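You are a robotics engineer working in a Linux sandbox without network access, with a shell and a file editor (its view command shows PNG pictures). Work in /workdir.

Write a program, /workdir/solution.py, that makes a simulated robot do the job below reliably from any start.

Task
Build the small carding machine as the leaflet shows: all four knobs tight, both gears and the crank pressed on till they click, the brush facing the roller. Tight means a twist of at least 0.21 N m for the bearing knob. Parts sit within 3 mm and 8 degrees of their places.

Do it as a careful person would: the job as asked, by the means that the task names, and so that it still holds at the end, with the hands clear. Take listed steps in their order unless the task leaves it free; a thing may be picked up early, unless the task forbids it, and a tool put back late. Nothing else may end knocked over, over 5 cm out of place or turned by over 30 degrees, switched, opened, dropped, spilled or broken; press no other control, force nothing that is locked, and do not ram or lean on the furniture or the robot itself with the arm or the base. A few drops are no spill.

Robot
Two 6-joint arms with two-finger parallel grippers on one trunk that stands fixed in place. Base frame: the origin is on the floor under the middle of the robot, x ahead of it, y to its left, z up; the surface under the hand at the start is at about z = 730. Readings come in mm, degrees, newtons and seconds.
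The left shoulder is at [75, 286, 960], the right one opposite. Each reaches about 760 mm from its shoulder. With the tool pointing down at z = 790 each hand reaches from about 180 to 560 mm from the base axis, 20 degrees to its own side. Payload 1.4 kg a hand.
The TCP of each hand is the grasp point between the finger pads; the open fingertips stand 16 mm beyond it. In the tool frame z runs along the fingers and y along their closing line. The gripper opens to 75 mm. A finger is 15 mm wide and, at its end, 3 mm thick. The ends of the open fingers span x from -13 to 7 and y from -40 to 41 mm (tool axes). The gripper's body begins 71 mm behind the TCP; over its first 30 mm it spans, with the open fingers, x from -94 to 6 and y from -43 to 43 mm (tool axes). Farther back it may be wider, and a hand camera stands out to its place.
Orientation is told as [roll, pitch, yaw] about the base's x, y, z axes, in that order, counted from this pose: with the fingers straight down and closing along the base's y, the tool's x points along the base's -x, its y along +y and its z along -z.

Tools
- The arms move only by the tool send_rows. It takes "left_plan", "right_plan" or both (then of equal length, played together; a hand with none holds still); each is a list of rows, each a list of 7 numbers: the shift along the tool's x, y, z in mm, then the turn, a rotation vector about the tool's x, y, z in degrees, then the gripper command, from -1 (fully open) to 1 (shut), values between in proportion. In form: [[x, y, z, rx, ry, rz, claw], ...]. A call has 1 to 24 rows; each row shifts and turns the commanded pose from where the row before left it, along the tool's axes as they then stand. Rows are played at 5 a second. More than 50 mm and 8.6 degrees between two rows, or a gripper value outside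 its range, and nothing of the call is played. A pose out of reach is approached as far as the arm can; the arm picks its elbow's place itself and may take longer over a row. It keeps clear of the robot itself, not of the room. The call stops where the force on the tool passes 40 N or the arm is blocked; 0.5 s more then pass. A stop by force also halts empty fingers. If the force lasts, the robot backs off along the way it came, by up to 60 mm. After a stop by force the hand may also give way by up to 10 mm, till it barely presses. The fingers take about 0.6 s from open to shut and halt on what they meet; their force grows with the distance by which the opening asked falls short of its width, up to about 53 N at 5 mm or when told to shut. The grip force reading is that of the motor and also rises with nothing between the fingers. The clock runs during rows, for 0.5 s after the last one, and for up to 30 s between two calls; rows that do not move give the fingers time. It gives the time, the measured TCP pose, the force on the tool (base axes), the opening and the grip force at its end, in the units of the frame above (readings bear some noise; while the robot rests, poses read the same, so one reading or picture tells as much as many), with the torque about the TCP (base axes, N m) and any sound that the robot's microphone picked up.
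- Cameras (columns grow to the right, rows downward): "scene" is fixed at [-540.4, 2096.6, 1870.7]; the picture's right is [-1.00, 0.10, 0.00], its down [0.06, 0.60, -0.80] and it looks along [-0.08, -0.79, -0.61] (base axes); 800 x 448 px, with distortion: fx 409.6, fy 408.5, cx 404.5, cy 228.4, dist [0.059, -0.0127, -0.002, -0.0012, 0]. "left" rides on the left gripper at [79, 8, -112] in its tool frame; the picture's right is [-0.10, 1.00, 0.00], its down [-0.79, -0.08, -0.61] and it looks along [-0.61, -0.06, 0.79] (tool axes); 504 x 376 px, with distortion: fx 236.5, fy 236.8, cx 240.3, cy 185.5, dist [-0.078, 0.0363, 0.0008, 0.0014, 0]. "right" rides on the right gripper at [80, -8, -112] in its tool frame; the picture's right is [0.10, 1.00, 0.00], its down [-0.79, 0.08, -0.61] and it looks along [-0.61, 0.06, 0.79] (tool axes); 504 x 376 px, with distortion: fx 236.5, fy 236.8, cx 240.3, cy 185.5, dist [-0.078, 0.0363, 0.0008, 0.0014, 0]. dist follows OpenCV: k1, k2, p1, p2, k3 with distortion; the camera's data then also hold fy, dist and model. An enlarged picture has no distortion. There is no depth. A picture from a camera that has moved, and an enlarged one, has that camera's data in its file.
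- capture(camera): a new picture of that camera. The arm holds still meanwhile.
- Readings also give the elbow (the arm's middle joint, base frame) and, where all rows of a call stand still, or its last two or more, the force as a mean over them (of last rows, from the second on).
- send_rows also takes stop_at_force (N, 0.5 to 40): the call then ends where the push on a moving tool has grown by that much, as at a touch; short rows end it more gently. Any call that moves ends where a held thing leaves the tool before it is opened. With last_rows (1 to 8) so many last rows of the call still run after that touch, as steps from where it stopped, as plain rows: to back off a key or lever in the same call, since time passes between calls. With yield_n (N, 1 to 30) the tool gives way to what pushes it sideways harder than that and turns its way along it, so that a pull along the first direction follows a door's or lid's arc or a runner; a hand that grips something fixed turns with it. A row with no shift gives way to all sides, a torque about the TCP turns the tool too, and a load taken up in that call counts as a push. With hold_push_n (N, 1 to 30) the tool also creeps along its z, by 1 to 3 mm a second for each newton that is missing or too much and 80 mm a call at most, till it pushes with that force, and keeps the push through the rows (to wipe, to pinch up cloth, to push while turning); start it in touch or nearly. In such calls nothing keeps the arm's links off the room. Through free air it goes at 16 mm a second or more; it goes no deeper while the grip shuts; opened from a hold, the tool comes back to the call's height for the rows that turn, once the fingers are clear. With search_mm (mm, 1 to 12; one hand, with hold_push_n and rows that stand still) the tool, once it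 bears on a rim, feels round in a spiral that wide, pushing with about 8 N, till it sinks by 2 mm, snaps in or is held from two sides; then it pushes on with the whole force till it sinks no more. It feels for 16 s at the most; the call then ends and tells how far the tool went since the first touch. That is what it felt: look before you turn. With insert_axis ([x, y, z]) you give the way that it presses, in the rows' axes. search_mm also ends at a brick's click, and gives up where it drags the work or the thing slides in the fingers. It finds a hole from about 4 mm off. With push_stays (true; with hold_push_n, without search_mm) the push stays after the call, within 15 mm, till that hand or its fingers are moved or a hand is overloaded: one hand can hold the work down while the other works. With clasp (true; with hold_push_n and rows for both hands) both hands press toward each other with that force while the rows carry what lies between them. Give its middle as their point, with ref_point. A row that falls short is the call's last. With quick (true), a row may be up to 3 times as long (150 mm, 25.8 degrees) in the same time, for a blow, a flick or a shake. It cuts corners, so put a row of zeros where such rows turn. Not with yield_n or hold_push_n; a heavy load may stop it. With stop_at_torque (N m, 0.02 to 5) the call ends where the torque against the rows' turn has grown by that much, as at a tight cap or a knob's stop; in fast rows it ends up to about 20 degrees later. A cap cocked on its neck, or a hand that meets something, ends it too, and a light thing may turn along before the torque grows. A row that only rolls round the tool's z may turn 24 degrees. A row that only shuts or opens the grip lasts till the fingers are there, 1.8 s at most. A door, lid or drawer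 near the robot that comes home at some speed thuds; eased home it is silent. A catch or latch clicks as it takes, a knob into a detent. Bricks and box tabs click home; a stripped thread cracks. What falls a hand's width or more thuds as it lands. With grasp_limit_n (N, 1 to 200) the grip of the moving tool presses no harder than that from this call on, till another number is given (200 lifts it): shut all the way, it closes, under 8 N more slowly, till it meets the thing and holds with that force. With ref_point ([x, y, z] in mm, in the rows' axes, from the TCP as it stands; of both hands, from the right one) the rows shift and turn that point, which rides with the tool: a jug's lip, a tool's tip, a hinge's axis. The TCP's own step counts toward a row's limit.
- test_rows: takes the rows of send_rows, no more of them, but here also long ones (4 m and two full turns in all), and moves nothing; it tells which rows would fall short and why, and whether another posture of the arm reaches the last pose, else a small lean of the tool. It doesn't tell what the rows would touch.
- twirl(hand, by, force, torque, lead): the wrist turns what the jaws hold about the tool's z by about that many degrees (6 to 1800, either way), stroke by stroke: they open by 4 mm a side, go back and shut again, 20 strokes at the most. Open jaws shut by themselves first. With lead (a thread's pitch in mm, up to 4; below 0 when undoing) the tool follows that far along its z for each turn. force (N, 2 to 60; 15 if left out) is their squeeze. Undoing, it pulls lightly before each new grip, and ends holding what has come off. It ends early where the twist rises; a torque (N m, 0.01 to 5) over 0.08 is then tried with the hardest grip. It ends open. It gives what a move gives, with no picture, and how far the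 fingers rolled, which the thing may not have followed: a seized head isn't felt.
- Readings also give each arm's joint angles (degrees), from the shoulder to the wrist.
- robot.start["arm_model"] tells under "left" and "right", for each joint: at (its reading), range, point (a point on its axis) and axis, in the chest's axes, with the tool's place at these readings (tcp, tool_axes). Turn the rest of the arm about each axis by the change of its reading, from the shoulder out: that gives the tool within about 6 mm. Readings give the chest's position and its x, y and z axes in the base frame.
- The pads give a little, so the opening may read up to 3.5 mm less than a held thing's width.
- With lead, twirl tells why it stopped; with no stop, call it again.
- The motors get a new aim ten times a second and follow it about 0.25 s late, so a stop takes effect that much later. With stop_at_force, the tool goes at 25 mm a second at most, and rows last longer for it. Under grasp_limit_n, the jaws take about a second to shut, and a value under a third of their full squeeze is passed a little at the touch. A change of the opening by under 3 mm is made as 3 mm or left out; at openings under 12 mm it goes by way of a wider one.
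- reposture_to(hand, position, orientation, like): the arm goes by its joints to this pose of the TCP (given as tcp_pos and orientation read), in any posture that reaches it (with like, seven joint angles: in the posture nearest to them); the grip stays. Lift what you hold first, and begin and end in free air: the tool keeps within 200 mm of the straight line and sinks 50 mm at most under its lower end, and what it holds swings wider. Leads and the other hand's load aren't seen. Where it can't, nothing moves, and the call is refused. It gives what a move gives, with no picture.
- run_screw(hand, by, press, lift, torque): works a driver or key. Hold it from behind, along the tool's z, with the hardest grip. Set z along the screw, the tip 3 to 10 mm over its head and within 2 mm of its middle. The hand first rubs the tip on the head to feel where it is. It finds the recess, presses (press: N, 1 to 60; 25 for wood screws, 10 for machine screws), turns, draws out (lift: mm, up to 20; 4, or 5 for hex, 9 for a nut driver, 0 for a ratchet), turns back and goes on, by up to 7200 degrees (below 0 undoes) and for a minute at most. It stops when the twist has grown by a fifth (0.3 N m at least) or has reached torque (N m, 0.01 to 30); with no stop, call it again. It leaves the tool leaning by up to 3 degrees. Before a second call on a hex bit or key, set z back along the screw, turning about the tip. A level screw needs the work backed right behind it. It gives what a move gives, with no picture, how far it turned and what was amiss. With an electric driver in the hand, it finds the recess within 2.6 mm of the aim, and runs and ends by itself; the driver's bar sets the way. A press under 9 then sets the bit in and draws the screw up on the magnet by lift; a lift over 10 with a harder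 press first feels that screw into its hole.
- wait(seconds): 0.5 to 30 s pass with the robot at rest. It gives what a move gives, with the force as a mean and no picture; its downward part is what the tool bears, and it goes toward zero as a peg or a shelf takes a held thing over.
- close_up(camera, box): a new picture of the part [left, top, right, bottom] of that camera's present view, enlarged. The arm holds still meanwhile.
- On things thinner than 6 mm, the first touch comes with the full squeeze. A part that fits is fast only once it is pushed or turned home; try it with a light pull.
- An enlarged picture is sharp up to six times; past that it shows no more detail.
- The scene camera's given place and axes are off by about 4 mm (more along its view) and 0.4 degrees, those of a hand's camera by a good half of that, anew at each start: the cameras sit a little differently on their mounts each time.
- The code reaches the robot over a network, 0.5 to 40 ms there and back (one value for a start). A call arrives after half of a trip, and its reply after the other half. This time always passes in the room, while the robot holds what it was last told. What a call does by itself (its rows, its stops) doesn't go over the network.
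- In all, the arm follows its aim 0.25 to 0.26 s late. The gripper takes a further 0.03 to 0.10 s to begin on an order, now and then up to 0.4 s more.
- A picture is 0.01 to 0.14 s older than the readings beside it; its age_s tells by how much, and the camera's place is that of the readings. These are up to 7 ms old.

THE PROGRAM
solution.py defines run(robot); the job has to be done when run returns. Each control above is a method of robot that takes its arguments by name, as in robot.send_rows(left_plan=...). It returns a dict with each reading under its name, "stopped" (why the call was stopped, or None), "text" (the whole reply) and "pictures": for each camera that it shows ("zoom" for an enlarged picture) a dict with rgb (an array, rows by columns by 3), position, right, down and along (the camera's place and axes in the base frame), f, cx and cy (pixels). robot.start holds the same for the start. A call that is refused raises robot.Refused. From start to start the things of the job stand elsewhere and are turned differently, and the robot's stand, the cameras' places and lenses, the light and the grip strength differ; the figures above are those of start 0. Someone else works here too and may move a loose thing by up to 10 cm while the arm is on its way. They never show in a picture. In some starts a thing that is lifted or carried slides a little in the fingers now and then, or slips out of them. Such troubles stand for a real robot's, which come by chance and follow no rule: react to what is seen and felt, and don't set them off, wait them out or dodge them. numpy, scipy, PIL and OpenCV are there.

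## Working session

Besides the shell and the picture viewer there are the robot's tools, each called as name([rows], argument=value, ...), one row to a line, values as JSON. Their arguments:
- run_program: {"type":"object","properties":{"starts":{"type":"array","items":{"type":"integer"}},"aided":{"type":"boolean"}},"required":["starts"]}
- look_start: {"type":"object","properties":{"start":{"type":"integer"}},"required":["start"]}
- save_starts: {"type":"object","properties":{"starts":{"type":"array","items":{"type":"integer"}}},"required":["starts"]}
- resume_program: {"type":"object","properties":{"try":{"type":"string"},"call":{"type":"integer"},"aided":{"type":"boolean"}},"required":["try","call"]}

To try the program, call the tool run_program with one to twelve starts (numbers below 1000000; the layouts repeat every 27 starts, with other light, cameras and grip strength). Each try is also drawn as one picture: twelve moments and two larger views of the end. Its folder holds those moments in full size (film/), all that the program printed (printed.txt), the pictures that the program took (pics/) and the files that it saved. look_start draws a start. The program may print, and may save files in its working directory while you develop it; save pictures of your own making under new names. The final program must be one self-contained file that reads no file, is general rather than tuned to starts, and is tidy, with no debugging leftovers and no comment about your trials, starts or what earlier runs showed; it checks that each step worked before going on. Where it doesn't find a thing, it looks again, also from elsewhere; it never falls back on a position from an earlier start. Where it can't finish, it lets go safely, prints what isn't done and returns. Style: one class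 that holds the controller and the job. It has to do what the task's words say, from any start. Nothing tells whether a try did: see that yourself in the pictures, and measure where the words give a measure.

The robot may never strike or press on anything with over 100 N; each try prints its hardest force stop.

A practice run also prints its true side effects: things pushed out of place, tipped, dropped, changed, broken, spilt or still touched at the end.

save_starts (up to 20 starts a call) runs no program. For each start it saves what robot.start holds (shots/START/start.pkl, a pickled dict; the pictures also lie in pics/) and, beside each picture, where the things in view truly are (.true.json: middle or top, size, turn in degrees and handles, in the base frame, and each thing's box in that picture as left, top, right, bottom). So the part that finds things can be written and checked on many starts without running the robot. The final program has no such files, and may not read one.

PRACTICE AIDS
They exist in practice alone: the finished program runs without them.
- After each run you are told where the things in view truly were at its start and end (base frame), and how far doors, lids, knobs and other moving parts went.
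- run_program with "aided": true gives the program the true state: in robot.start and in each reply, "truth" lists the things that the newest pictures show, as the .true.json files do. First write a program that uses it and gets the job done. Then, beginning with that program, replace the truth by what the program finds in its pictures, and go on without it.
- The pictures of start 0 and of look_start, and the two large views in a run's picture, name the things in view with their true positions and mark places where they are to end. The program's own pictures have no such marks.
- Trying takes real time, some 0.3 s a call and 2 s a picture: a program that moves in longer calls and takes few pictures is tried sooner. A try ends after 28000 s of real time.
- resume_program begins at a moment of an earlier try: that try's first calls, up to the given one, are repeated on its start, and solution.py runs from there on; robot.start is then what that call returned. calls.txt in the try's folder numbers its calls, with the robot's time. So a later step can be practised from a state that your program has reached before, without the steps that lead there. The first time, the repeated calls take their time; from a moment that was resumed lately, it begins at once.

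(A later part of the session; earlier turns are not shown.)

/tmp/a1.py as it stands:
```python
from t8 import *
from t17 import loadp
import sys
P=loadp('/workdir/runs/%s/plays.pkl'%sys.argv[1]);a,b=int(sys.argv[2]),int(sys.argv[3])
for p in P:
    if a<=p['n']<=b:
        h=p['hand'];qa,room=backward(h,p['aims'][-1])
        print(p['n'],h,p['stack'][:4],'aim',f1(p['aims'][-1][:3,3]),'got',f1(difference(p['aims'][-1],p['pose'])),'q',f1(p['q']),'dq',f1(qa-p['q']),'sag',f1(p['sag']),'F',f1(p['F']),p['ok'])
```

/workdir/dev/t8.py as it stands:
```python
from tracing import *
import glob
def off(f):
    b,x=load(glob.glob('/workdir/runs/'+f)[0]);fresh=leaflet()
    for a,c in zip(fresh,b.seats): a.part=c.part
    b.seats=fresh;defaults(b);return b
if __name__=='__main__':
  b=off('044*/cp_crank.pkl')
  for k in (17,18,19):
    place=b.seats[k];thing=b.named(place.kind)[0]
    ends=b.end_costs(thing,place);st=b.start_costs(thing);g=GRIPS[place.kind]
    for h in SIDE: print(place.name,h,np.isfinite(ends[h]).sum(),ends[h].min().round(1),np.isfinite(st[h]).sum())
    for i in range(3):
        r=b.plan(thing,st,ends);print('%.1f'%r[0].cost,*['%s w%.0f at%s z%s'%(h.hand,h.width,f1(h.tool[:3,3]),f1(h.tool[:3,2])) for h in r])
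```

View /workdir/pics/sheet.png

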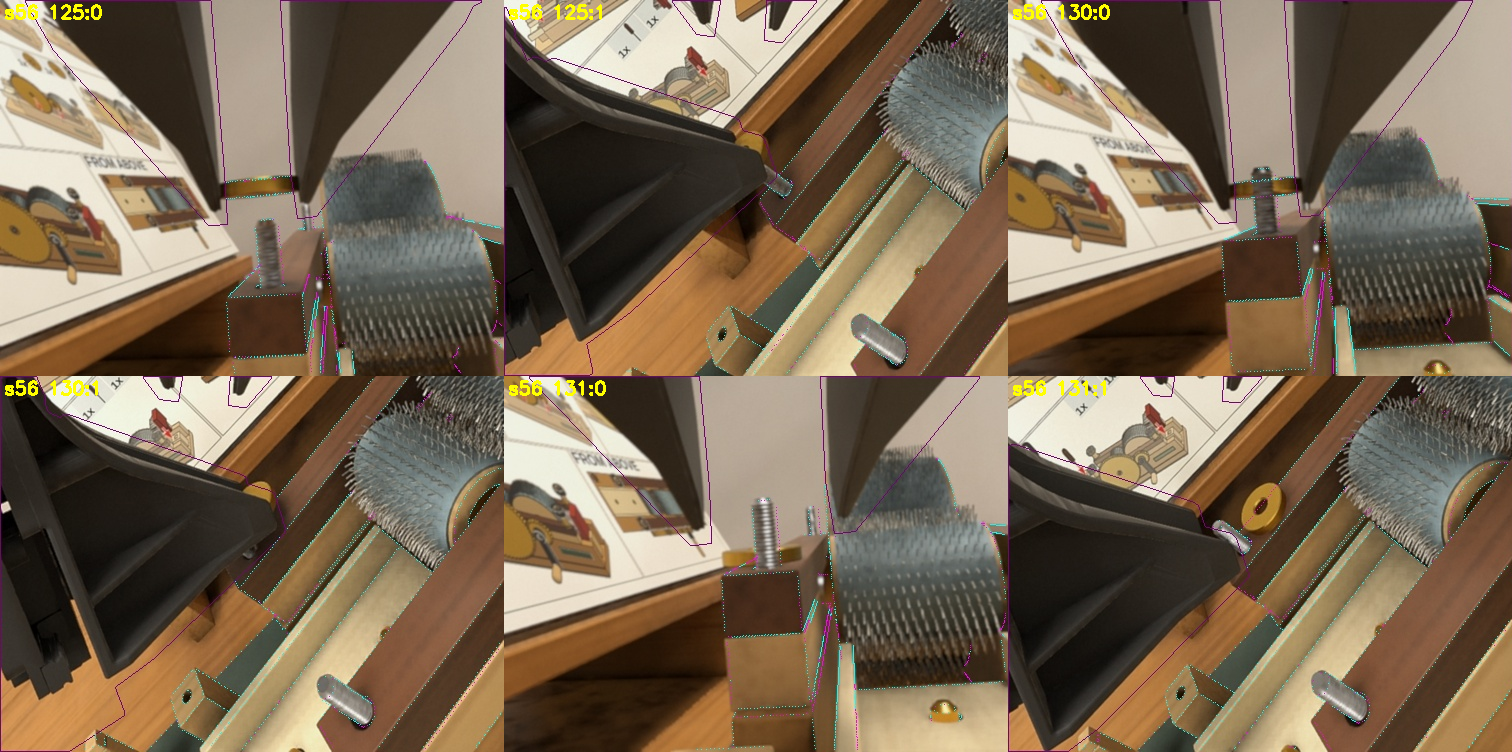

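```bash
cd /workdir; cat dev/src/e_vision.py
```

```text
    # ------------------------------------------------------------ seeing

    def prepare_view(self, hand, picture):
        """A picture with its colours balanced, and a mask of what the hands cover."""
        rgb = (picture['rgb'] * self.arms[hand].gain).astype(np.float32)
        view = SimpleNamespace(hand=hand, rgb=rgb, f=picture['f'], blurred={}, on_bench=None,
                               glare=tones(GLARE * self.arms[hand].gain)[0],
                               centre=np.array([picture['cx'], picture['cy']]), size=np.array(rgb.shape[1::-1]))
        view.covered = np.zeros(rgb.shape[:2], np.uint8)
        to_camera = inverse(self.camera(hand))
        for owner in SIDE:
            pieces = [carry(to_camera @ self.where(owner), p) for p in hand_outline(self.opening(owner))]
            if owner != hand:
                centres, radii = self.arm_shape(owner, self.joints(owner))
                ring = spin(2, np.arange(0, 360, 45)) @ X
                pieces += [c + 1.1 * r * ring for c, r in zip(carry(to_camera, centres), radii) if c[2] > r > 10]
            for piece in pieces:
                if piece[:, 2].max() > 10:
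                    corners = self.project(view, np.maximum(piece, [-np.inf, -np.inf, 10]))
                    cv2.fillConvexPoly(view.covered, cv2.convexHull(corners.astype(np.int32)), 1)
        view.covered = cv2.dilate(view.covered, np.ones((5, 5), np.uint8))
        return view

    def balance(self, hand, picture):
        """Set a camera's colour gains by the green of the board."""
        tone = tones(picture['rgb'])
        green = (tone[..., 1] < 0) & (tone[..., 2] - tone[..., 1] > 0.12) & (np.abs(tone[..., 0] - 4.55) < 0.55)
        if green.mean() > 0.02:
            self.arms[hand].gain = BOARD_COLOUR / np.median(picture['rgb'][green], axis=0)

    def keep(self, view):
        """Tie a view to the bench, so that it stays of use when the arm has moved on."""
        view.on_bench = inverse(self.where(self.bench)) @ self.camera(view.hand)
        return view

    def eye(self, view):
        return self.camera(view.hand) if view.on_bench is None else self.where(self.bench) @ view.on_bench

    @staticmethod
    def project(view, points):
        return view.f * points[..., :2] / np.maximum(points[..., 2:], 1) + view.centre

    @staticmethod
    def in_view(view, pixels):
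        inside = ((pixels > 2) & (pixels < view.size - 3)).all(-1)
        column, row = np.moveaxis(np.where(inside[..., None], pixels, 0).astype(int), -1, 0)
        return inside & (view.covered[row, column] == 0)

    def first_hits(self, origin, rays, own=None, own_shapes=None, without=()):
        """How far along each ray the known things are met, and the stuff met there."""
        depth, stuff = cast(TRUNK, origin, rays).min(1), np.full(len(rays), STUFF['any'])
        ways = unit(rays)
        for thing in self.things:
            if thing.lost or any(thing is t for t in without):
                continue
            T, model = self.where(thing), thing.model
            middle = carry(T, [model.centre])[0] - origin
            near = np.flatnonzero(middle @ middle - (ways @ middle) ** 2 < model.extent @ model.extent)
            if len(near):
                enter = cast(model, (origin - T[:3, 3]) @ T[:3, :3], rays[near] @ T[:3, :3])
                if thing is own:
                    enter[np.arange(len(near)), own_shapes[near]] = np.inf
                first = enter.min(1)
                nearer = first < depth[near]
                depth[near[nearer]] = first[nearer]
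                stuff[near[nearer]] = model.stuff[enter.argmin(1)[nearer]]
        return depth, stuff

    def outline(self, view, thing, spacing):
        """Points along the edges of a thing that the view should show, about spacing pixels apart."""
        camera, T, edges = self.eye(view), self.where(thing), thing.model.edges
        relative = inverse(camera) @ T
        point = carry(relative, edges['point'])
        pixel = self.project(view, point)
        stride = np.maximum(spacing * point[:, 2] / view.f / edges['step'], 1)
        chosen = (point[:, 2] > 25) & ((edges['place'] + stride / 2) % stride < 1)
        chosen &= (np.abs(pixel - view.size / 2) < view.size).all(1)
        if not chosen.any():
            return None
        point, e = point[chosen], {name: column[chosen] for name, column in edges.items()}
        tangent, first, second = (e[name] @ relative[:3, :3].T for name in ('tangent', 'first', 'second'))
        sight = unit(point)
        outward = unit(np.cross(tangent, sight))
        outward *= np.where((outward * (first + second)).sum(1) < 0, -1, 1)[:, None]
        facing = -np.stack([(first * sight).sum(1), (second * sight).sum(1)])
        limb, flat = length(first) == 0, e['radius'] == 0
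        crease = (facing.min(0) > 0.08) & ~flat
        graze = np.where(limb, np.minimum(e['radius'] / length(point), 1), 0)[:, None]
        core, point = point, point + e['radius'][:, None] * np.where(crease[:, None], unit(first + second), outward - graze * sight)
        pixel = self.project(view, point)
        shown = (limb | flat | (facing.max(0) > 0.03)) & self.in_view(view, pixel)
        shown &= length(np.cross(tangent, sight)) > 0.15
        if not shown.any():
            return None
        core, point, tangent, outward, pixel, crease = (v[shown] for v in (core, point, tangent, outward, pixel, crease))
        e = {name: column[shown] for name, column in e.items()}
        scale = view.f / point[:, 2]
        beside = point + outward * (2 / scale + 0.2)[:, None]
        depth, behind = self.first_hits(camera[:3, 3], beside @ camera[:3, :3].T, thing, e['shape'])
        shown = (1 - depth) * length(point) < np.where(e['radius'] == 0, 0.6, 1.5) + 4 / scale
        way = unit(self.project(view, point + 0.1 * tangent) - pixel)
        normal = way[:, ::-1] * [1, -1]
        normal *= np.sign(((self.project(view, beside) - pixel) * normal).sum(1))[:, None]
        gradient = np.c_[normal, -(normal * point[:, :2]).sum(1) / point[:, 2]] * scale[:, None] @ camera[:3, :3].T
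        inner = thing.model.stuff[e['shape']]
        outer = np.where(crease, inner, behind)
        contrast = length((STUFF_TONES[inner] - STUFF_TONES[outer]).mean(1) * [1, 1.5, 1.5])
        found = dict(pixel=pixel, normal=normal, scale=scale, inner=inner, outer=outer, edge=e['edge'],
                     sharp=e['sharp'], worth=np.minimum(e['sharp'] + 0.3, 1) * np.clip(0.25 + contrast, 0, 1),
                     lever=np.c_[gradient, np.cross(carry(camera, core), gradient)])
        return SimpleNamespace(**{name: v[shown] for name, v in found.items()}) if shown.sum() > 2 else None

    @staticmethod
    def edge_profiles(view, line, step):
        """How much the picture looks like each expected edge, at 41 places across it."""
        if step not in view.blurred:
            view.blurred[step] = cv2.GaussianBlur(view.rgb, (0, 0), max(0.6 * step, 0.5))
        across = np.arange(-24, 25)[:, None] * step * line.normal[:, None]
        colours = 0
        for aside in (-1.5, 0, 1.5):
            at = (line.pixel + aside * max(step, 1) * line.normal[:, ::-1] * [1, -1])[:, None] + across
            at = at.astype(np.float32)
            colours = colours + cv2.remap(view.blurred[step], at[..., 0], at[..., 1], cv2.INTER_LINEAR,
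                                          borderMode=cv2.BORDER_REPLICATE) / 3
        fine = step < 1
        slope = length(gaussian_filter1d(np.sqrt(colours + 8), 1.7 if fine else 1, axis=1, order=1))[:, 4:-4]
        slope *= 2 if fine else 1
        reach = 4 if fine else 2
        tone = tones(colours)
        inner = np.exp(-mismatch(tone[:, 4 - reach:45 - reach], line.inner[:, None]).min(-1) / 16)
        inner[np.isin(line.inner, SHINY)[:, None] & (tone[:, 4 - reach:45 - reach, 0] > view.glare)] = 1
        outer = np.exp(-mismatch(tone[:, 4 + reach:45 + reach], line.outer[:, None]).min(-1) / 16)
        likeness = slope ** 2 / (slope ** 2 + 0.3 ** 2) * (0.1 + 0.9 * inner) * (0.3 + 0.7 * outer)
        peak = np.zeros(slope.shape, bool)
        peak[:, 1:-1] = (slope[:, 1:-1] > slope[:, :-2]) & (slope[:, 1:-1] >= slope[:, 2:])
        peak &= slope > 0.4 * maximum_filter1d(slope, 9, axis=1)
        before, after = np.roll(slope, 1, 1), np.roll(slope, -1, 1)
        between = 0.5 * (before - after) / np.minimum(before - 2 * slope + after, -1e-6)
        return likeness * peak, (np.arange(-20, 21) + np.clip(between, -0.5, 0.5)) * step

    def gather(self, views, things, spacing):
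        """The outlines of things in views, each with the pixels it moves by per entry of the state."""
        lines = []
        for view in views:
            seeing = self.camera_sensitivity(view.hand) if view.on_bench is None else self.sensitivity(self.bench)
            for thing in things:
                line = self.outline(view, thing, spacing)
                if line:
                    line.view, line.thing = view, thing
                    line.J = line.lever @ (self.sensitivity(thing) - seeing)
                    lines.append(line)
        return lines

    def rough_fit(self, lines, step, start):
        """The change of state, among those the filter finds plausible, that lays most edges on the picture's."""
        J, worth = (np.concatenate([getattr(line, name) for line in lines]) for name in ('J', 'worth'))
        likeness = np.concatenate([self.edge_profiles(line.view, line, step)[0] for line in lines])
        used = np.flatnonzero(J.any(0))
        values, vectors = np.linalg.eigh(self.cov[np.ix_(used, used)])
        root = vectors * np.sqrt(np.maximum(values, 0))
        moves = J[:, used] @ root
        power, ways = np.linalg.eigh(moves.T @ moves / len(J))
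        power, ways = np.sqrt(np.maximum(power[-10:], 1e-9)) / step, ways[:, -10:]
        moves = moves @ ways / step
        origin = ways.T @ np.linalg.lstsq(root, start[used], rcond=1e-6)[0]
        best, rows = np.zeros((1, len(power))), 41 * np.arange(len(J))
        for spread, blur in ((9, 3), (4, 2.5), (2.5, 2), (1.5, 1.5), (1, 1.2), (0.6, 1), (0.3, 1)):
            score = gaussian_filter1d(likeness, blur, axis=1, mode='constant') * 2.5 * blur
            score = np.minimum(score, 1)
            score = (score - score.mean(1, keepdims=True)) * worth[:, None]
            score[:, [0, -1]] = 0
            jitter = self.random.normal(size=(400, len(power))) * np.minimum(spread / power, 0.35 * np.sqrt(spread))
            tries = np.r_[best, best[self.random.integers(len(best), size=400)] + jitter]
            places = np.clip(np.rint(tries @ moves.T).astype(int) + 20, 0, 40)
            merit = score.ravel()[rows + places].sum(1) - 0.004 * worth.sum() * ((tries + origin) ** 2).sum(1)
            best = tries[np.argsort(-merit)[:25]]
        change = np.zeros(len(self.cov))
        change[used] = root @ ways @ best[0]
        return change

    def fine_fit(self, lines, start, widths):
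        """Least squares on the nearest edges. Gives the change of state and the information gained."""
        J, sharp, scale = (np.concatenate([getattr(line, name) for line in lines]) for name in ('J', 'sharp', 'scale'))
        likeness, place = map(np.concatenate, zip(*[self.edge_profiles(line.view, line, 0.5) for line in lines]))
        edge = np.concatenate([1000 * k + line.edge for k, line in enumerate(lines)])
        owner = edge // 1000
        change, rows, used = np.zeros(len(self.cov)), np.arange(len(J)), np.flatnonzero(J.any(0))
        flaw = (0.3 ** 2 + (0.15 * scale) ** 2) / sharp ** 2
        trust = np.ones(len(lines))
        for width in widths:
            tolerance = np.sqrt(width ** 2 + flaw)[:, None]
            fit = likeness * np.exp(-0.5 * ((place - (J @ change)[:, None]) / tolerance) ** 2)
            nearest = fit.argmax(1)
            hit = fit[rows, nearest]
            for k, line in enumerate(lines):
                found = np.minimum(hit[owner == k] / 0.5, 1)
                line.mass, line.hits = line.worth.sum(), line.worth @ found
                line.evidence = (line.worth / (1 + np.bincount(line.edge)[line.edge] / 8)) @ (found - 0.4)
                trust[k] = np.clip((line.hits / line.mass - 0.25) / 0.2, 0.02, 1)
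            hit = np.minimum(hit / 0.5, 1) ** 2 * trust[owner]
            weight = hit / (0.5 ** 2 + (1 + np.bincount(edge, hit)[edge] / 3) * flaw)
            weighted = J[:, used].T * weight
            information = weighted @ J[:, used]
            pull = weighted @ place[rows, nearest] + information @ start[used]
            gain = self.cov[:, used] @ np.linalg.inv(np.eye(len(used)) + information @ self.cov[np.ix_(used, used)])
            change = gain @ pull - start
        return change, gain @ information @ self.cov[used]

    def unsink(self, things):
        """Raise loose parts that a fit has sunk into the board or the bench."""
        for thing in things:
            if thing.kind in LOOSE and thing.parent is self.bench:
                x, y, z = carry(thing.local, thing.model.cloud).T
                sunk = (np.where((np.abs(x) < 161) & (np.abs(y) < 436), 0, -9) - z).max()
                thing.local = shifted(thing.local, max(sunk - 1.5, 0) * Z)

    def match(self, views, things):
        """Fit things to views together. Gives the share of their edges that was found, and how many were due."""
        lines = self.gather(views, things, 12)
        if not lines:
            return 0.0, 0.0
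        J = np.concatenate([line.J for line in lines])
        spread = np.percentile(np.sqrt(((J @ self.cov) * J).sum(1)), 80)
        total = np.zeros(len(self.cov))
        steps = [s for s in (8, 4, 2, 1) if spread > 3.5 * s] + [0.5] * int(spread > 1.5)
        for step in steps:
            change = self.rough_fit(lines, step, total)
            self.correct(change)
            self.unsink(things)
            total += change
            lines = self.gather(views, things, 9) or lines
        for widths in ((2.5, 2, 1.5), (1.5, 1, 1)):
            lines = self.gather(views, things, 5) or lines
            change, learned = self.fine_fit(lines, total, widths)
            self.correct(change)
            self.unsink(things)
            total += change
        self.cov = self.cov - (learned + learned.T) / 2
        for thing in things:
            own = [line for line in lines if line.thing is thing]
            thing.mass = sum(line.mass for line in own)
            thing.support = sum(line.hits for line in own) / max(thing.mass, 1e-9)
            thing.evidence = sum(line.evidence for line in own)
        mass = sum(line.mass for line in lines)
        return sum(line.hits for line in lines) / mass, mass

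    def doubt(self, thing):
        """How far (mm) a thing's outline may be off on its parent."""
        variance = np.diag(self.cov)[thing.slot]
        return np.sqrt(variance[:3].sum() + variance[3:].sum() * np.radians(length(thing.model.extent)) ** 2 / 3)

    def with_riders(self, thing):
        """A thing, and the parts that are mounted on it."""
        return [thing] + [place.part for place in self.seats if place.part and place.part.parent is thing]

    def attempt(self, views, things, least):
        """Match things to views, and keep the outcome only if its support is at least so high."""
        before = self.snapshot()
        support, mass = self.match(views, things)
        if support < least or mass < 5:
            self.restore(before)
        return support, mass

    def absorb(self, views):
        """Update all beliefs by new views: first on what is well known, then thing by thing."""
        present = [t for t in self.things if not t.lost]
        for thing in present:
            thing.support = thing.mass = 0.0
        vague = [self.with_riders(t) for t in present
                 if isinstance(t.parent, str) or t.parent is not None and self.doubt(t) > 3]
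        firm = [t for t in present if not any(t is other for group in vague for other in group)]
        before = self.snapshot()
        support, mass = self.attempt(views, firm, LIKELY)
        if support < FOUND and mass > 60:
            usual = self.snapshot()
            self.restore(before)
            for hand in {view.hand for view in views}:
                self.mistrust(hand)
            if self.match(views, firm)[0] < max(support + 0.05, LIKELY):
                self.restore(usual)
        for group in vague:
            self.attempt(views, group, LIKELY)

    def confirm(self, thing, views, doubt, pivot=None):
        """Whether views bear out where a thing is thought to be, give or take a doubt that is widened if need be."""
        start, trials = self.snapshot(), []
        for times, handicap in ((1, 0), (4, 0.08), (8, 0.1)):
            self.restore(start)
            self.loosen(thing, times * np.array(doubt), pivot)
            if times > 1 and isinstance(thing.parent, str):
                self.mistrust(thing.parent)
            self.absorb(views)
            if thing.support - handicap > 0.52 or thing.mass < 12 and not trials:
                return True
            trials.append((thing.support - handicap, thing.support, self.snapshot()))
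        _, thing.support, state = max(trials, key=lambda trial: trial[0])
        self.restore(state)
        return thing.support > LIKELY
```

```bash
cd /workdir; grep -n "CHECKPOINT\|TROUBLE" runs/058_start74/log.txt | cut -c1-120; awk 'NR>=135 && NR<=215' runs/058_start74/log.txt | cut -c1-200
```

```text
27:  20    28  CHECKPOINT feed chute
117: 140   225  CHECKPOINT far block
151: 182   273  CHECKPOINT near block
183: 226   325  CHECKPOINT large roller
190: 239   342   TROUBLE the left hand is held back
191: 239   342   CHECKPOINT t1
198: 246   356  CHECKPOINT large roller again
203: 254   373   TROUBLE the left hand is held back
204: 254   373   CHECKPOINT t2
211: 261   387  CHECKPOINT large roller again
216: 270   404   TROUBLE the left hand is held back
217: 270   404   CHECKPOINT t3
224: 277   419  CHECKPOINT large roller again
254: 329   477  CHECKPOINT small roller
296: 392   553  CHECKPOINT far cap
346: 462   642  CHECKPOINT far cap again
370: 504   697   TROUBLE the left hand is held back
371: 504   697   CHECKPOINT t4
380: 511   710  CHECKPOINT far cap again
382: 511   710   TROUBLE there is no free spot for the cap
383: 511   710   CHECKPOINT t5
393: 518   728  CHECKPOINT far cap again
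557: 678   993   TROUBLE the right hand is held back
558: 678   993   CHECKPOINT t6
580: 693  1027  CHECKPOINT far cap again
590: 702  1042   TROUBLE the right hand is held back
591: 702  1042   CHECKPOINT t7
619: 721  1084  CHECKPOINT far cap again
702: 876  1270   TROUBLE the cap does not go in
703: 876  1270   CHECKPOINT t8
704: 876  1270  TROUBLE the far cap could not be fitted
705: 876  1270  CHECKPOINT t9
729: 899  1325 CHECKPOINT last
 157   249   look#40 l cam [-0.1 0.3 -0.3] | frame 0.00/0  | block 0.94/68 [-0.7 -0.3 0.4 0.6 0.1 0.1]
 157   249  plan block 8.6 left at[0.1 -34.1 7.9] z[-0.0 0.8 -0.6]
 157   249  > engage block far block
 163   259   look#41 lr cam [-0.3 1.5 0.7] [-0.9 1.4 -0.8] | frame 0.84/360  | block 0.93/162 [-0.1 -0.0 0.3 -0.1 0.0 0.0]
 165   261   settle left 2 miss [0.8 1.1 0.5 0.8 1.1 1.3]
 171   261   look#42 rrlllr cam [0.5 -0.1 1.1] [-0.4 -0.1 0.2] | frame 0.86/816  | block 0.94/499 [-0.2 0.1 -0.4 -0.4 -0.1 0.4]
 174   266   settle left 3 miss [-0.7 -0.1 0.0 -0.5 -0.0 0.6]
 177   267   look#43 lr cam [0.2 0.4 0.4] [-0.1 0.2 0.2] | frame 0.83/337  | block 0.94/173 [0.2 0.0 0.1 -0.1 0.1 0.0]
 177   267   offset short [40.6 40.7] entry 47 aside [1.0 0.8]
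 178   270  > release block frame
 179   271   fingers left 28 -> 28.3
 180   273  > review block far block
 182   273   look#44 lr cam [-0.1 -1.4 -0.1] [0.0 0.0 0.1] | frame 0.57/573  | block 0.94/173 [0.0 0.0 0.0 0.0 0.0 0.0]
 182   273  offset short [0.2 0.2] entry 47 aside [1.2 0.6]
 182   273 > mount near block
 182   273  real 494 {'close_up': 31, 'send_rows': 109}
 182   273  CHECKPOINT near block
 182   273  > inspect block
 185   279   look#45 l cam [-0.1 0.4 -0.1] | frame 0.00/0  | block 0.80/303 [-0.0 -0.1 0.1 -0.3 -0.0 0.0]
 187   282   look#46 l cam [0.6 0.1 -0.3] | frame 0.96/12  | block 0.97/247 [-0.0 -0.0 0.0 -0.1 0.0 0.1]
 187   282   guises block *112.9(62.8) 52.5(30.4) 36.5(-2.4) 43.2(21.5)
 187   282   find block True 0.91 [545.0 327.9 750.0] up [-0.0 0.0 1.0]
 187   282  offset short [-66.3 -66.1] entry 47 aside [491.0 292.9]
 187   282  plan block 4.1 left at[0.0 9.6 11.5] z[-0.0 -0.6 -0.8]
 187   282  > grasp block
 188   285   fingers left 28 -> 28.3
 191   290   settle left 1 miss [0.9 1.7 2.1]
 192   290   look#47 l cam [-0.9 -0.5 0.7] | frame 0.00/0  | block 0.94/165 [-1.7 -0.0 0.7 0.2 0.3 0.2]
 196   294   settle left 4 miss [0.3 0.7 0.3]
 197   294   look#48 l cam [-0.2 -0.1 -0.4] | frame 0.00/0  | block 0.94/192 [0.2 -0.1 -0.1 -0.0 -0.1 -0.0]
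 198   295   settle left 1 miss [-0.2 0.8 -0.4]
 199   296   fingers left 0 -> 17.2
 201   297   look#49 l cam [-0.5 -0.1 -0.2] | frame 0.00/0  | block 0.97/140 [-0.4 0.0 0.2 0.1 -0.1 0.1]
 201   297  plan block 1.1 left at[-0.1 9.8 11.5] z[0.0 -0.6 -0.8]
 201   297  > engage block near block
 208   310   look#50 lr cam [0.0 1.8 0.2] [-0.3 0.4 0.5] | frame 0.83/335  | block 0.89/240 [-0.1 0.1 0.7 -1.3 0.1 1.1]
 210   313   settle left 2 miss [0.5 -0.8 2.3 0.4 -0.9 1.0]
 215   313   look#51 rrllr cam [0.0 -0.3 -0.1] [-0.4 -1.8 0.4] | frame 0.79/819  | block 0.95/596 [-0.0 0.1 -0.4 -0.7 -0.0 0.6]
 218   317   settle left 3 miss [-0.2 -0.3 1.5 -0.3 -0.3 1.2]
 221   318   look#52 lr cam [-0.3 -0.2 -0.1] [-0.2 -0.1 0.0] | frame 0.78/346  | block 0.90/221 [0.0 -0.0 0.3 0.1 -0.0 -0.0]
 221   318   offset short [41.1 40.0] entry 47 aside [1.1 1.0]
 222   322  > release block frame
 223   323   fingers left 28 -> 28.2
 224   325  > review block near block
 226   325   look#53 lr cam [-0.5 -1.0 -0.5] [-0.1 -0.1 0.1] | frame 0.69/455  | block 0.90/221 [0.0 0.0 0.0 0.0 0.0 0.0]
 226   325  offset short [0.6 -0.1] entry 47 aside [0.7 0.8]
 226   325 > mount large roller
 226   325  real 553 {'close_up': 39, 'send_rows': 135}
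 226   325  CHECKPOINT large roller
 226   325  offset short [-17.4 -18.1] entry 6 aside [319.7 290.9]
 226   325  plan large roller 12.6 left at[0.0 -26.0 24.1] z[0.0 -0.6 -0.8]
 226   325  > grasp large roller
 228   330   fingers left 69 -> 69.0
 235   338   settle left 4 miss [1.2 0.0 2.1]
 236   338   look#54 l cam [0.0 0.3 -0.3] | frame 0.86/102  | large roller 0.75/104 [-3.8 0.8 0.4 0.0 -0.6 0.8]
 239   342   TROUBLE the left hand is held back
 239   342   CHECKPOINT t1
 239   342  > recover
 242   349   > find_frame
 244   352    look#55 l cam [0.9 0.5 0.2] | frame 0.86/309  | large roller 0.45/56 [-0.1 0.2 -0.0 -0.0 0.1 -0.0]
 246   356    look#56 r cam [-0.7 -0.0 1.1] | frame 0.89/355  | large roller 0.44/47 [-0.1 0.0 0.0 0.0 0.0 -0.0]
 246   356    frame at [-55.9 1.4 -0.1 0.1 -0.2 22.0]
 246   356  real 599 {'close_up': 40, 'send_rows': 148}
 246   356  CHECKPOINT large roller again
 246   356  offset short [-17.4 -17.3] entry 6 aside [320.0 291.9]
 246   356  plan large roller 17.4 left at[0.0 -24.2 22.0] z[0.0 -0.9 -0.5]
 246   356  > grasp large roller
 247   362   fingers left 69 -> 69.0
 254   373   TROUBLE the left hand is held back
 254   373   CHECKPOINT t2
 254   373  > recover
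 257   380   > find_frame
 259   383    look#57 l cam [0.8 0.2 0.5] | frame 0.90/346  | large roller 0.73/11 [-0.0 -0.0 -0.0 -0.0 0.0 -0.0]
 261   387    look#58 r cam [1.4 -1.3 -0.1] | frame 0.84/302  | large roller 0.41/43 [-0.0 -0.0 -0.1 0.0 0.0 0.0]
 261   387    frame at [-56.0 1.3 0.1 0.0 -0.2 22.0]
 261   387  real 638 {'close_up': 41, 'send_rows': 161}
 261   387  CHECKPOINT large roller again
 261   387  offset short [-17.5 -17.6] entry 6 aside [320.1 292.0]
 261   387  plan large roller 14.1 left at[0.0 -30.3 12.4] z[0.0 -0.6 -0.8]
 261   387  > grasp large roller
 262   393   fingers left 69 -> 69.0
```

```bash
cd /workdir; awk 'NR>=27 && NR<=117' runs/058_start74/log.txt | grep -v "look#\|settle\|fingers" | cut -c1-170; echo ...; awk 'NR>=215 && NR<=400' runs/058_start74/log.txt | grep -v "fingers\|real" | cut -c1-170; cd dev; python3 /tmp/a1.py 058_start74 235 240
```

```text
  20    28  CHECKPOINT feed chute
  20    28  > relocate chute
  20    28   > inspect chute
  24    65    guises chute *81.4(0.0) 27.9(0.0)
  24    65    find chute True 0.98 [485.3 74.9 748.8] up [-0.0 0.0 1.0]
  24    65   > grasp chute
  35    80   > put_down chute
  41    93    > release chute bench
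  43    96    > inspect chute
  48   102     guises chute *63.1(0.0) 11.7(0.0)
  48   102     find chute True 0.89 [409.2 507.1 740.9] up [-0.0 -0.0 1.0]
  48   102  > relocate knob
  48   102   > inspect knob
  52   113    find knob True 0.81 [547.0 29.8 756.0] up [0.0 -0.0 1.0]
  52   113   > grasp knob
  70   133   > put_down knob
  75   141    > release knob bench
  77   144    > inspect knob
  82   149     find knob True 0.83 [416.7 58.8 755.7] up [0.0 0.0 1.0]
  82   149  > drag
  82   149   stud [-40.0 108.0 0.0] way [-99.8 -19.6 -0.0] left at [-50.6 111.9 92.1] z [0.9 -0.3 -0.3] y [0.3 0.9 0.0]
  93   169   drawn; left [-3.6 2.1 0.2 0.2 0.2 0.1] effort [1.3 0.5 1.2 3.5 -3.6 0.7] F [6.8 2.2 -0.2]
  96   172  > find_frame
 100   180   frame at [-55.8 1.4 -0.1 0.0 -0.1 22.0]
 100   180  offset short [-56.2 -56.0] entry 9 aside [455.1 453.9]
 100   180  plan chute 4.2 left at[-24.0 29.1 26.3] z[-0.0 -0.3 -0.9]
 100   180  > grasp chute
 112   195  plan chute 0.6 left at[-24.1 29.4 25.5] z[0.0 -0.3 -0.9]
 112   195  > engage chute feed chute
 132   220   stir 1.5 [0.2 -1.2 0.9 -0.2 -0.1 0.0] -> [-0.8 -1.1 -5.1 0.2 0.5 -0.0]
 135   221   offset short [1.0 1.2] entry 9 aside [0.6 0.5]
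 136   222  > release chute frame
 138   225  > review chute feed chute
 140   225  offset short [0.3 0.2] entry 9 aside [0.7 0.6]
 140   225 > mount far block
 140   225  real 431 {'close_up': 23, 'send_rows': 87}
 140   225  CHECKPOINT far block
...
 270   404   TROUBLE the left hand is held back
 270   404   CHECKPOINT t3
 270   404  > recover
 273   412   > find_frame
 275   415    look#59 l cam [0.7 0.4 0.3] | frame 0.93/347  | large roller 0.78/11 [-0.0 0.0 -0.0 -0.0 0.0 -0.0]
 277   419    look#60 r cam [0.4 -1.0 0.1] | frame 0.81/296  | large roller 0.43/43 [-0.0 0.0 -0.0 0.0 0.0 0.0]
 277   419    frame at [-56.0 1.4 0.1 0.0 -0.2 22.0]
 277   419  CHECKPOINT large roller again
 277   419  offset short [-17.6 -17.7] entry 6 aside [320.1 292.0]
 277   419  plan large roller 29.2 left at[0.0 -16.3 40.8] z[0.0 0.5 -0.9]
 277   419  > grasp large roller
 281   431   settle left 1 miss [-0.8 -0.6 1.5]
 282   431   look#61 l cam [-0.7 -1.5 0.0] | frame 0.58/4  | large roller 0.60/98 [-3.8 -1.3 -0.3 -0.0 0.5 0.4]
 283   433   settle left 1 miss [-0.8 0.2 1.2]
 284   433   look#62 l cam [-0.1 -0.7 0.2] | frame 0.00/0  | large roller 0.65/91 [0.1 -0.4 -0.1 -0.0 -0.0 0.1]
 286   435   settle left 2 miss [0.5 -0.6 0.8]
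 289   441   look#63 l cam [0.3 0.4 -1.3] | frame 0.00/0  | large roller 0.84/77 [-0.0 -0.3 -3.7 0.3 -0.0 -0.3]
 289   441  plan large roller 11.1 left at[-0.1 -23.5 50.2] z[0.0 0.5 -0.9]
 289   441  > engage large roller large roller
 296   453   look#64 lr cam [-1.0 2.1 -0.3] [0.1 0.6 0.6] | frame 0.83/277  | large roller 0.79/138 [0.2 0.1 -0.3 -0.1 0.2 -0.1]
 299   456   settle left 3 miss [-0.5 0.6 -2.9 -0.6 0.8 -3.2]
 301   456   look#65 lr cam [0.2 0.3 -0.0] [-0.2 0.5 -0.0] | frame 0.83/278  | large roller 0.76/135 [-0.1 0.1 -0.1 -0.0 -0.2 0.2]
 307   461   settle left 6 miss [-0.3 -0.2 -0.1 -0.2 -0.4 -0.2]
 309   464   settle left 2 miss [-0.0 0.3 -4.0 -0.0 0.3 -4.0]
 315   464   look#66 rrlllr cam [0.2 0.0 -0.1] [-0.6 -1.3 -0.4] | frame 0.81/490  | large roller 0.68/479 [0.1 -0.2 -0.0 0.1 0.0 0.2]
 321   472   settle left 6 miss [-0.3 0.5 -1.7 -0.3 0.6 -1.6]
 324   473   look#67 lr cam [-0.7 -0.6 -0.1] [0.0 0.1 0.2] | frame 0.82/278  | large roller 0.67/101 [-0.1 0.2 -0.2 -0.0 -0.1 -0.2]
 324   473   offset short [0.3 0.2] entry 6 aside [1.1 1.0]
 325   475  > release large roller frame
 327   477  > review large roller large roller
 329   477   look#68 lr cam [0.1 -0.9 -0.4] [-0.0 0.0 0.1] | frame 0.62/409  | large roller 0.67/101 [0.0 0.0 0.0 0.0 0.0 0.0]
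 329   477  offset short [0.1 -0.0] entry 6 aside [1.6 1.8]
 329   477 > mount small roller
 329   477  CHECKPOINT small roller
 329   477  offset short [-47.0 -47.5] entry 6 aside [274.6 305.0]
 329   477  plan small roller 14.1 right at[-2.0 1.2 3.3] z[0.5 -0.3 -0.8] left at[0.0 16.6 -15.5] z[0.0 -0.3 0.9]
 329   477  > grasp small roller
 333   486   settle right 1 miss [-0.1 -0.5 1.2]
 334   486   look#69 r cam [0.2 -0.9 -1.4] | frame 0.67/112  | small roller 0.88/73 [-0.1 -0.4 0.1 -0.0 0.5 -0.2]
 335   488   settle right 1 miss [0.4 0.3 1.3]
 336   488   look#70 r cam [0.2 0.3 0.1] | frame 0.56/126  | small roller 0.90/72 [-0.2 0.1 -0.1 0.0 0.6 0.1]
 337   489   settle right 1 miss [0.5 0.0 1.4]
 340   492   look#71 r cam [-0.5 0.1 -1.4] | frame 0.65/133  | small roller 0.86/74 [-0.5 -0.2 -0.1 -0.2 0.3 -0.2]
 340   492  plan small roller 10.6 right at[-1.3 1.9 4.6] z[0.5 -0.3 -0.8] left at[0.0 19.8 -9.7] z[0.0 -0.5 0.9]
 340   492  > hand_over small roller
 345   507   > grasp small roller
 349   514    settle left 1 miss [0.6 0.6 0.2]
 351   514    look#72 lr cam [0.6 1.3 0.8] [0.7 0.2 1.3] | frame 0.67/61  | small roller 0.89/110 [-0.6 0.1 0.7 0.0 -0.9 -0.1]
 353   516    settle left 2 miss [-0.5 0.5 -0.3]
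 355   516    look#73 lr cam [0.3 0.5 0.1] [-0.4 0.1 0.1] | frame 0.69/56  | small roller 0.87/94 [-0.3 -0.0 0.4 0.0 -0.4 0.1]
 358   519    settle left 3 miss [-0.0 -0.2 -0.1]
 363   523    look#74 lr cam [-0.4 -0.4 -0.3] [-0.9 0.9 0.1] | frame 0.76/50  | small roller 0.88/110 [1.0 -0.3 -0.4 0.5 0.8 -0.4]
 363   523  plan small roller 0.9 left at[0.0 26.2 -7.5] z[0.0 -0.5 0.9]
 363   523  > engage small roller small roller
 370   536   look#75 lr cam [0.1 0.5 -0.5] [0.0 -0.5 -0.6] | frame 0.82/256  | small roller 0.77/86 [0.8 0.2 -0.9 0.2 0.9 0.6]
 371   538   settle left 1 miss [0.7 0.6 1.3 0.8 0.4 1.7]
 373   538   look#76 lr cam [-0.2 0.2 -0.2] [-0.1 -0.0 0.1] | frame 0.80/264  | small roller 0.77/84 [-0.2 0.1 0.0 -0.1 -0.1 -0.2]
 374   540   settle left 1 miss [0.2 0.8 1.4 0.1 1.0 1.7]
 375   541   settle left 1 miss [0.1 0.5 1.4 -0.0 0.6 1.7]
 381   541   look#77 rrlllr cam [-0.2 -0.2 -0.2] [0.5 -0.2 0.7] | frame 0.72/643  | small roller 0.81/360 [-0.4 0.1 -0.1 0.0 0.0 -0.3]
 384   546   settle left 3 miss [0.1 0.4 -0.4 0.1 0.4 -0.5]
 387   548   look#78 lr cam [-0.3 -0.6 -0.1] [-0.0 -0.1 0.1] | frame 0.78/282  | small roller 0.66/60 [0.1 -0.1 0.3 0.1 -0.4 -0.1]
 387   548   offset short [0.1 0.0] entry 6 aside [1.0 1.1]
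 388   550  > release small roller frame
 390   553  > review small roller small roller
 392   553   look#79 lr cam [0.1 -1.4 -0.1] [-0.0 0.1 0.0] | frame 0.72/322  | small roller 0.66/60 [0.0 0.0 0.0 0.0 0.0 0.0]
 392   553  offset short [-0.0 -0.1] entry 6 aside [0.8 0.7]
 392   553 > mount far cap
 392   553  CHECKPOINT far cap
 392   553  offset short [-81.4 -81.6] entry 31 aside [340.5 466.6]
 392   553  offset short [-81.5 -81.3] entry 31 aside [361.3 555.6]
 392   553  > inspect cap
 394   557   look#80 r cam [0.2 1.6 -0.3] | frame 0.00/0  | cap 0.92/226 [-0.1 0.3 0.1 0.2 0.0 -0.2]
 396   559   look#81 r cam [-0.1 0.8 -0.5] | frame 0.68/13  | cap 0.80/232 [-0.1 0.0 0.0 0.2 0.0 -0.0]
 396   559   guises cap *43.5(9.5) -12.1(-12.7) 16.9(-15.3) -6.4(-5.8)
 396   559   find cap True 0.87 [545.0 -388.4 743.7] up [-0.0 -0.0 1.0]
 396   559  offset short [-80.9 -81.7] entry 31 aside [339.9 466.3]
 396   559  plan cap 22.4 right at[0.0 5.1 14.1] z[0.0 -0.3 -0.9] left at[-0.0 -90.0 5.8] z[0.0 0.9 -0.5]
 396   559  > grasp cap
 400   570   settle right 1 miss [1.5 -1.0 3.7]
 401   570   look#82 r cam [0.8 -1.8 -0.4] | frame 0.85/102  | cap 0.98/132 [-0.1 0.2 0.1 0.8 0.3 -0.1]
 404   573   settle right 3 miss [0.4 -0.5 -0.2]
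 405   573   look#83 r cam [-0.0 0.3 0.1] | frame 0.76/61  | cap 0.92/150 [-0.4 -0.1 -0.1 -0.4 -0.3 -0.1]
 406   574   settle right 1 miss [0.6 -0.2 -0.4]
 409   577   look#84 r cam [0.0 0.1 -0.6] | frame 0.77/74  | cap 0.99/84 [-0.0 -0.1 -0.2 0.4 -0.1 -0.0]
 409   577  plan cap 20.2 right at[0.0 4.8 13.0] z[0.0 -0.3 -0.9] left at[-0.0 -90.0 5.8] z[0.0 0.9 -0.5]
 409   577  > hand_over cap
 413   588   > grasp cap
 417   595    settle left 1 miss [1.4 -0.8 -0.3]
 419   595    look#85 lr cam [-0.2 -0.2 1.0] [0.6 0.4 1.3] | frame 0.91/44  | cap 0.99/100 [-0.1 0.0 0.4 0.5 -0.2 -0.1]
 421   598    settle left 2 miss [-0.4 -0.6 -1.5]
 423   598    look#86 lr cam [0.7 0.9 -0.1] [0.2 0.3 0.2] | frame 0.89/44  | cap 0.94/89 [0.2 -0.0 -0.1 0.2 -0.1 0.0]
 424   600    settle left 1 miss [0.4 0.1 -1.5]
 429   603    look#87 lr cam [0.3 -0.0 -0.0] [0.2 0.4 0.2] | frame 0.88/42  | cap 0.93/103 [-0.0 0.3 0.0 -0.1 -0.0 -0.3]
 429   603  plan cap 7.4 left at[-0.0 -89.7 4.5] z[0.0 0.9 -0.5]
 429   603  > engage cap far cap
 434   611   look#88 lr cam [-0.6 -1.3 -0.4] [-0.1 0.6 0.4] | frame 0.70/183  | cap 0.92/120 [0.3 0.3 -0.5 -0.0 -0.0 0.1]
 435   613   settle left 1 miss [-1.1 -0.5 -2.1 -1.0 -0.5 -1.6]
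 440   613   look#89 rlllr cam [-0.1 0.1 -0.2] [-0.1 -0.2 -0.0] | frame 0.77/309  | cap 0.90/307 [-0.3 -0.3 -0.3 0.1 -0.1 0.4]
 447   620   settle left 7 miss [-0.3 -0.3 -1.8 0.3 -0.1 -1.7]
 450   622   look#90 lr cam [0.4 1.4 0.1] [0.1 0.1 -0.1] | frame 0.79/193  | cap 0.90/97 [0.2 0.3 0.4 -0.2 0.1 0.1]
 450   622   offset short [26.1 25.7] entry 31 aside [1.8 1.3]
 451   625  > release cap frame
 453   627  > review cap far cap
 455   627   look#91 lr cam [-0.3 -0.6 -0.7] [-0.0 0.1 -0.0] | frame 0.76/234  | cap 0.90/97 [0.0 0.0 0.0 0.0 0.0 0.0]
 455   627  offset short [1.9 0.2] entry 31 aside [1.1 0.7]
 455   627  > recover
 458   637   > find_frame
 460   639    look#92 l cam [0.9 0.5 0.1] | frame 0.91/307  | cap 0.92/58 [0.3 -0.4 -0.2 0.1 -0.3 0.2]
 462   642    look#93 r cam [0.1 -0.2 0.0] | frame 0.90/275  | cap 0.90/56 [0.1 -0.1 -0.1 0.1 -0.1 0.1]
 462   642    frame at [-56.1 1.3 0.1 0.0 -0.3 22.0]
 462   642  CHECKPOINT far cap again
 462   642  offset short [1.2 0.2] entry 31 aside [0.5 1.0]
 462   642  > inspect cap
 464   652   look#94 l cam [-0.4 1.8 -0.0] | frame 0.86/340  | cap 0.89/285 [0.5 -0.1 -0.4 0.2 0.7 0.2]
 466   654   look#95 l cam [-0.0 0.2 -0.1] | frame 0.85/350  | cap 0.87/288 [0.0 -0.0 -0.1 0.0 0.6 0.0]
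 466   654   guises cap *29.6(0.0) 2.5(-5.7) 7.7(-15.1) 4.8(-5.5)
 466   654   find cap True 0.87 [616.7 -28.9 828.4] up [0.1 0.0 1.0]
 466   654  offset short [0.8 4.7] entry 31 aside [0.3 0.3]
 466   654  plan cap 24.1 left at[0.0 90.0 5.8] z[0.0 -0.9 -0.5]
 466   654  > grasp cap
 470   665   settle left 1 miss [1.8 -0.1 0.8]
 471   665   look#96 l cam [-0.2 -1.9 0.4] | frame 0.68/300  | cap 0.91/125 [0.1 0.3 -2.5 0.9 -5.5 0.0]
 476   671   settle left 5 miss [0.3 0.5 1.8]
 477   671   look#97 l cam [-0.1 -0.3 -0.3] | frame 0.66/271  | cap 0.87/36 [0.2 -0.6 -0.0 0.1 -0.1 -0.0]
 478   672   settle left 1 miss [0.0 -0.2 1.5]
 481   676   look#98 l cam [-0.2 -0.8 -1.1] | frame 0.70/167  | cap 1.00/22 [-2.4 0.0 -0.7 -0.2 -0.6 0.3]
 481   676  plan cap 10.8 left at[0.0 90.2 5.8] z[-0.0 -0.9 -0.5]
 481   676  > engage cap far cap
 483   680   RESYNC left [-2.0 -4.7 -31.7 2.5 2.0 0.8]
 487   683   look#99 lr cam [-0.0 -1.5 -0.5] [1.6 -1.4 0.7] | frame 0.63/187  | cap 0.82/92 [13.8 -1.5 6.5 0.8 9.1 0.7]
 494   690   settle left 7 miss [-1.8 -2.4 4.0 0.6 -1.5 3.0]
 500   690   look#100 rrlllr cam [-0.2 0.2 -0.0] [-0.4 -1.5 0.5] | frame 0.66/333  | cap 0.91/547 [15.1 1.8 5.3 -0.9 10.5 -0.9]
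 504   697   TROUBLE the left hand is held back
 504   697   CHECKPOINT t4
 504   697  > recover
 507   705   > find_frame
 509   708    mistrust right
 509   708    look#101 r cam [0.0 0.0 0.0] | frame 0.09/278  | cap 0.00/0 [0.0 0.0 0.0 0.0 0.0 0.0]
 511   710    mistrust right
 511   710    look#102 r cam [0.0 0.0 0.0] | frame 0.08/279  | cap 0.00/0 [0.0 0.0 0.0 0.0 0.0 0.0]
 511   710    frame at [-50.6 112.7 0.2 0.1 -0.3 46.2]
 511   710  CHECKPOINT far cap again
 511   710  > put_down cap
 511   710   TROUBLE there is no free spot for the cap
 511   710   CHECKPOINT t5
 511   710  > recover
 514   722   > find_frame
 516   724    mistrust left
 516   724    look#103 l cam [0.1 0.2 0.5] | frame 0.84/249  | cap 0.18/95 [0.0 0.0 0.0 0.0 0.0 0.0]
 518   728    mistrust right
 518   728    look#104 r cam [13.0 -22.2 -2.4] | frame 0.45/302  | cap 0.17/52 [-0.1 -0.2 -0.4 0.0 -0.0 -0.0]
 518   728    frame at [-32.3 82.9 0.1 -0.0 -0.3 44.7]
 518   728  CHECKPOINT far cap again
 518   728  > drag
 518   728   stud [-40.0 108.0 0.0] way [-28.9 -19.0 -0.1] right at [-49.1 100.4 110.1] z [0.8 0.6 -0.2] y [-0.6 0.8 0.0]
 522   738   mistrust right
 522   738   look#105 r cam [8.7 -19.4 0.7] | frame 0.97/41  | cap 0.00/0 [0.0 -0.0 -0.0 0.0 0.0 -0.0]
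 523   739   settle right 1 miss [-2.3 0.8 2.5]
 524   739   mistrust rightTraceback (most recent call last):
  File "/tmp/a1.py", line 1, in <module>
    from t8 import *
ModuleNotFoundError: No module named 't8'
```

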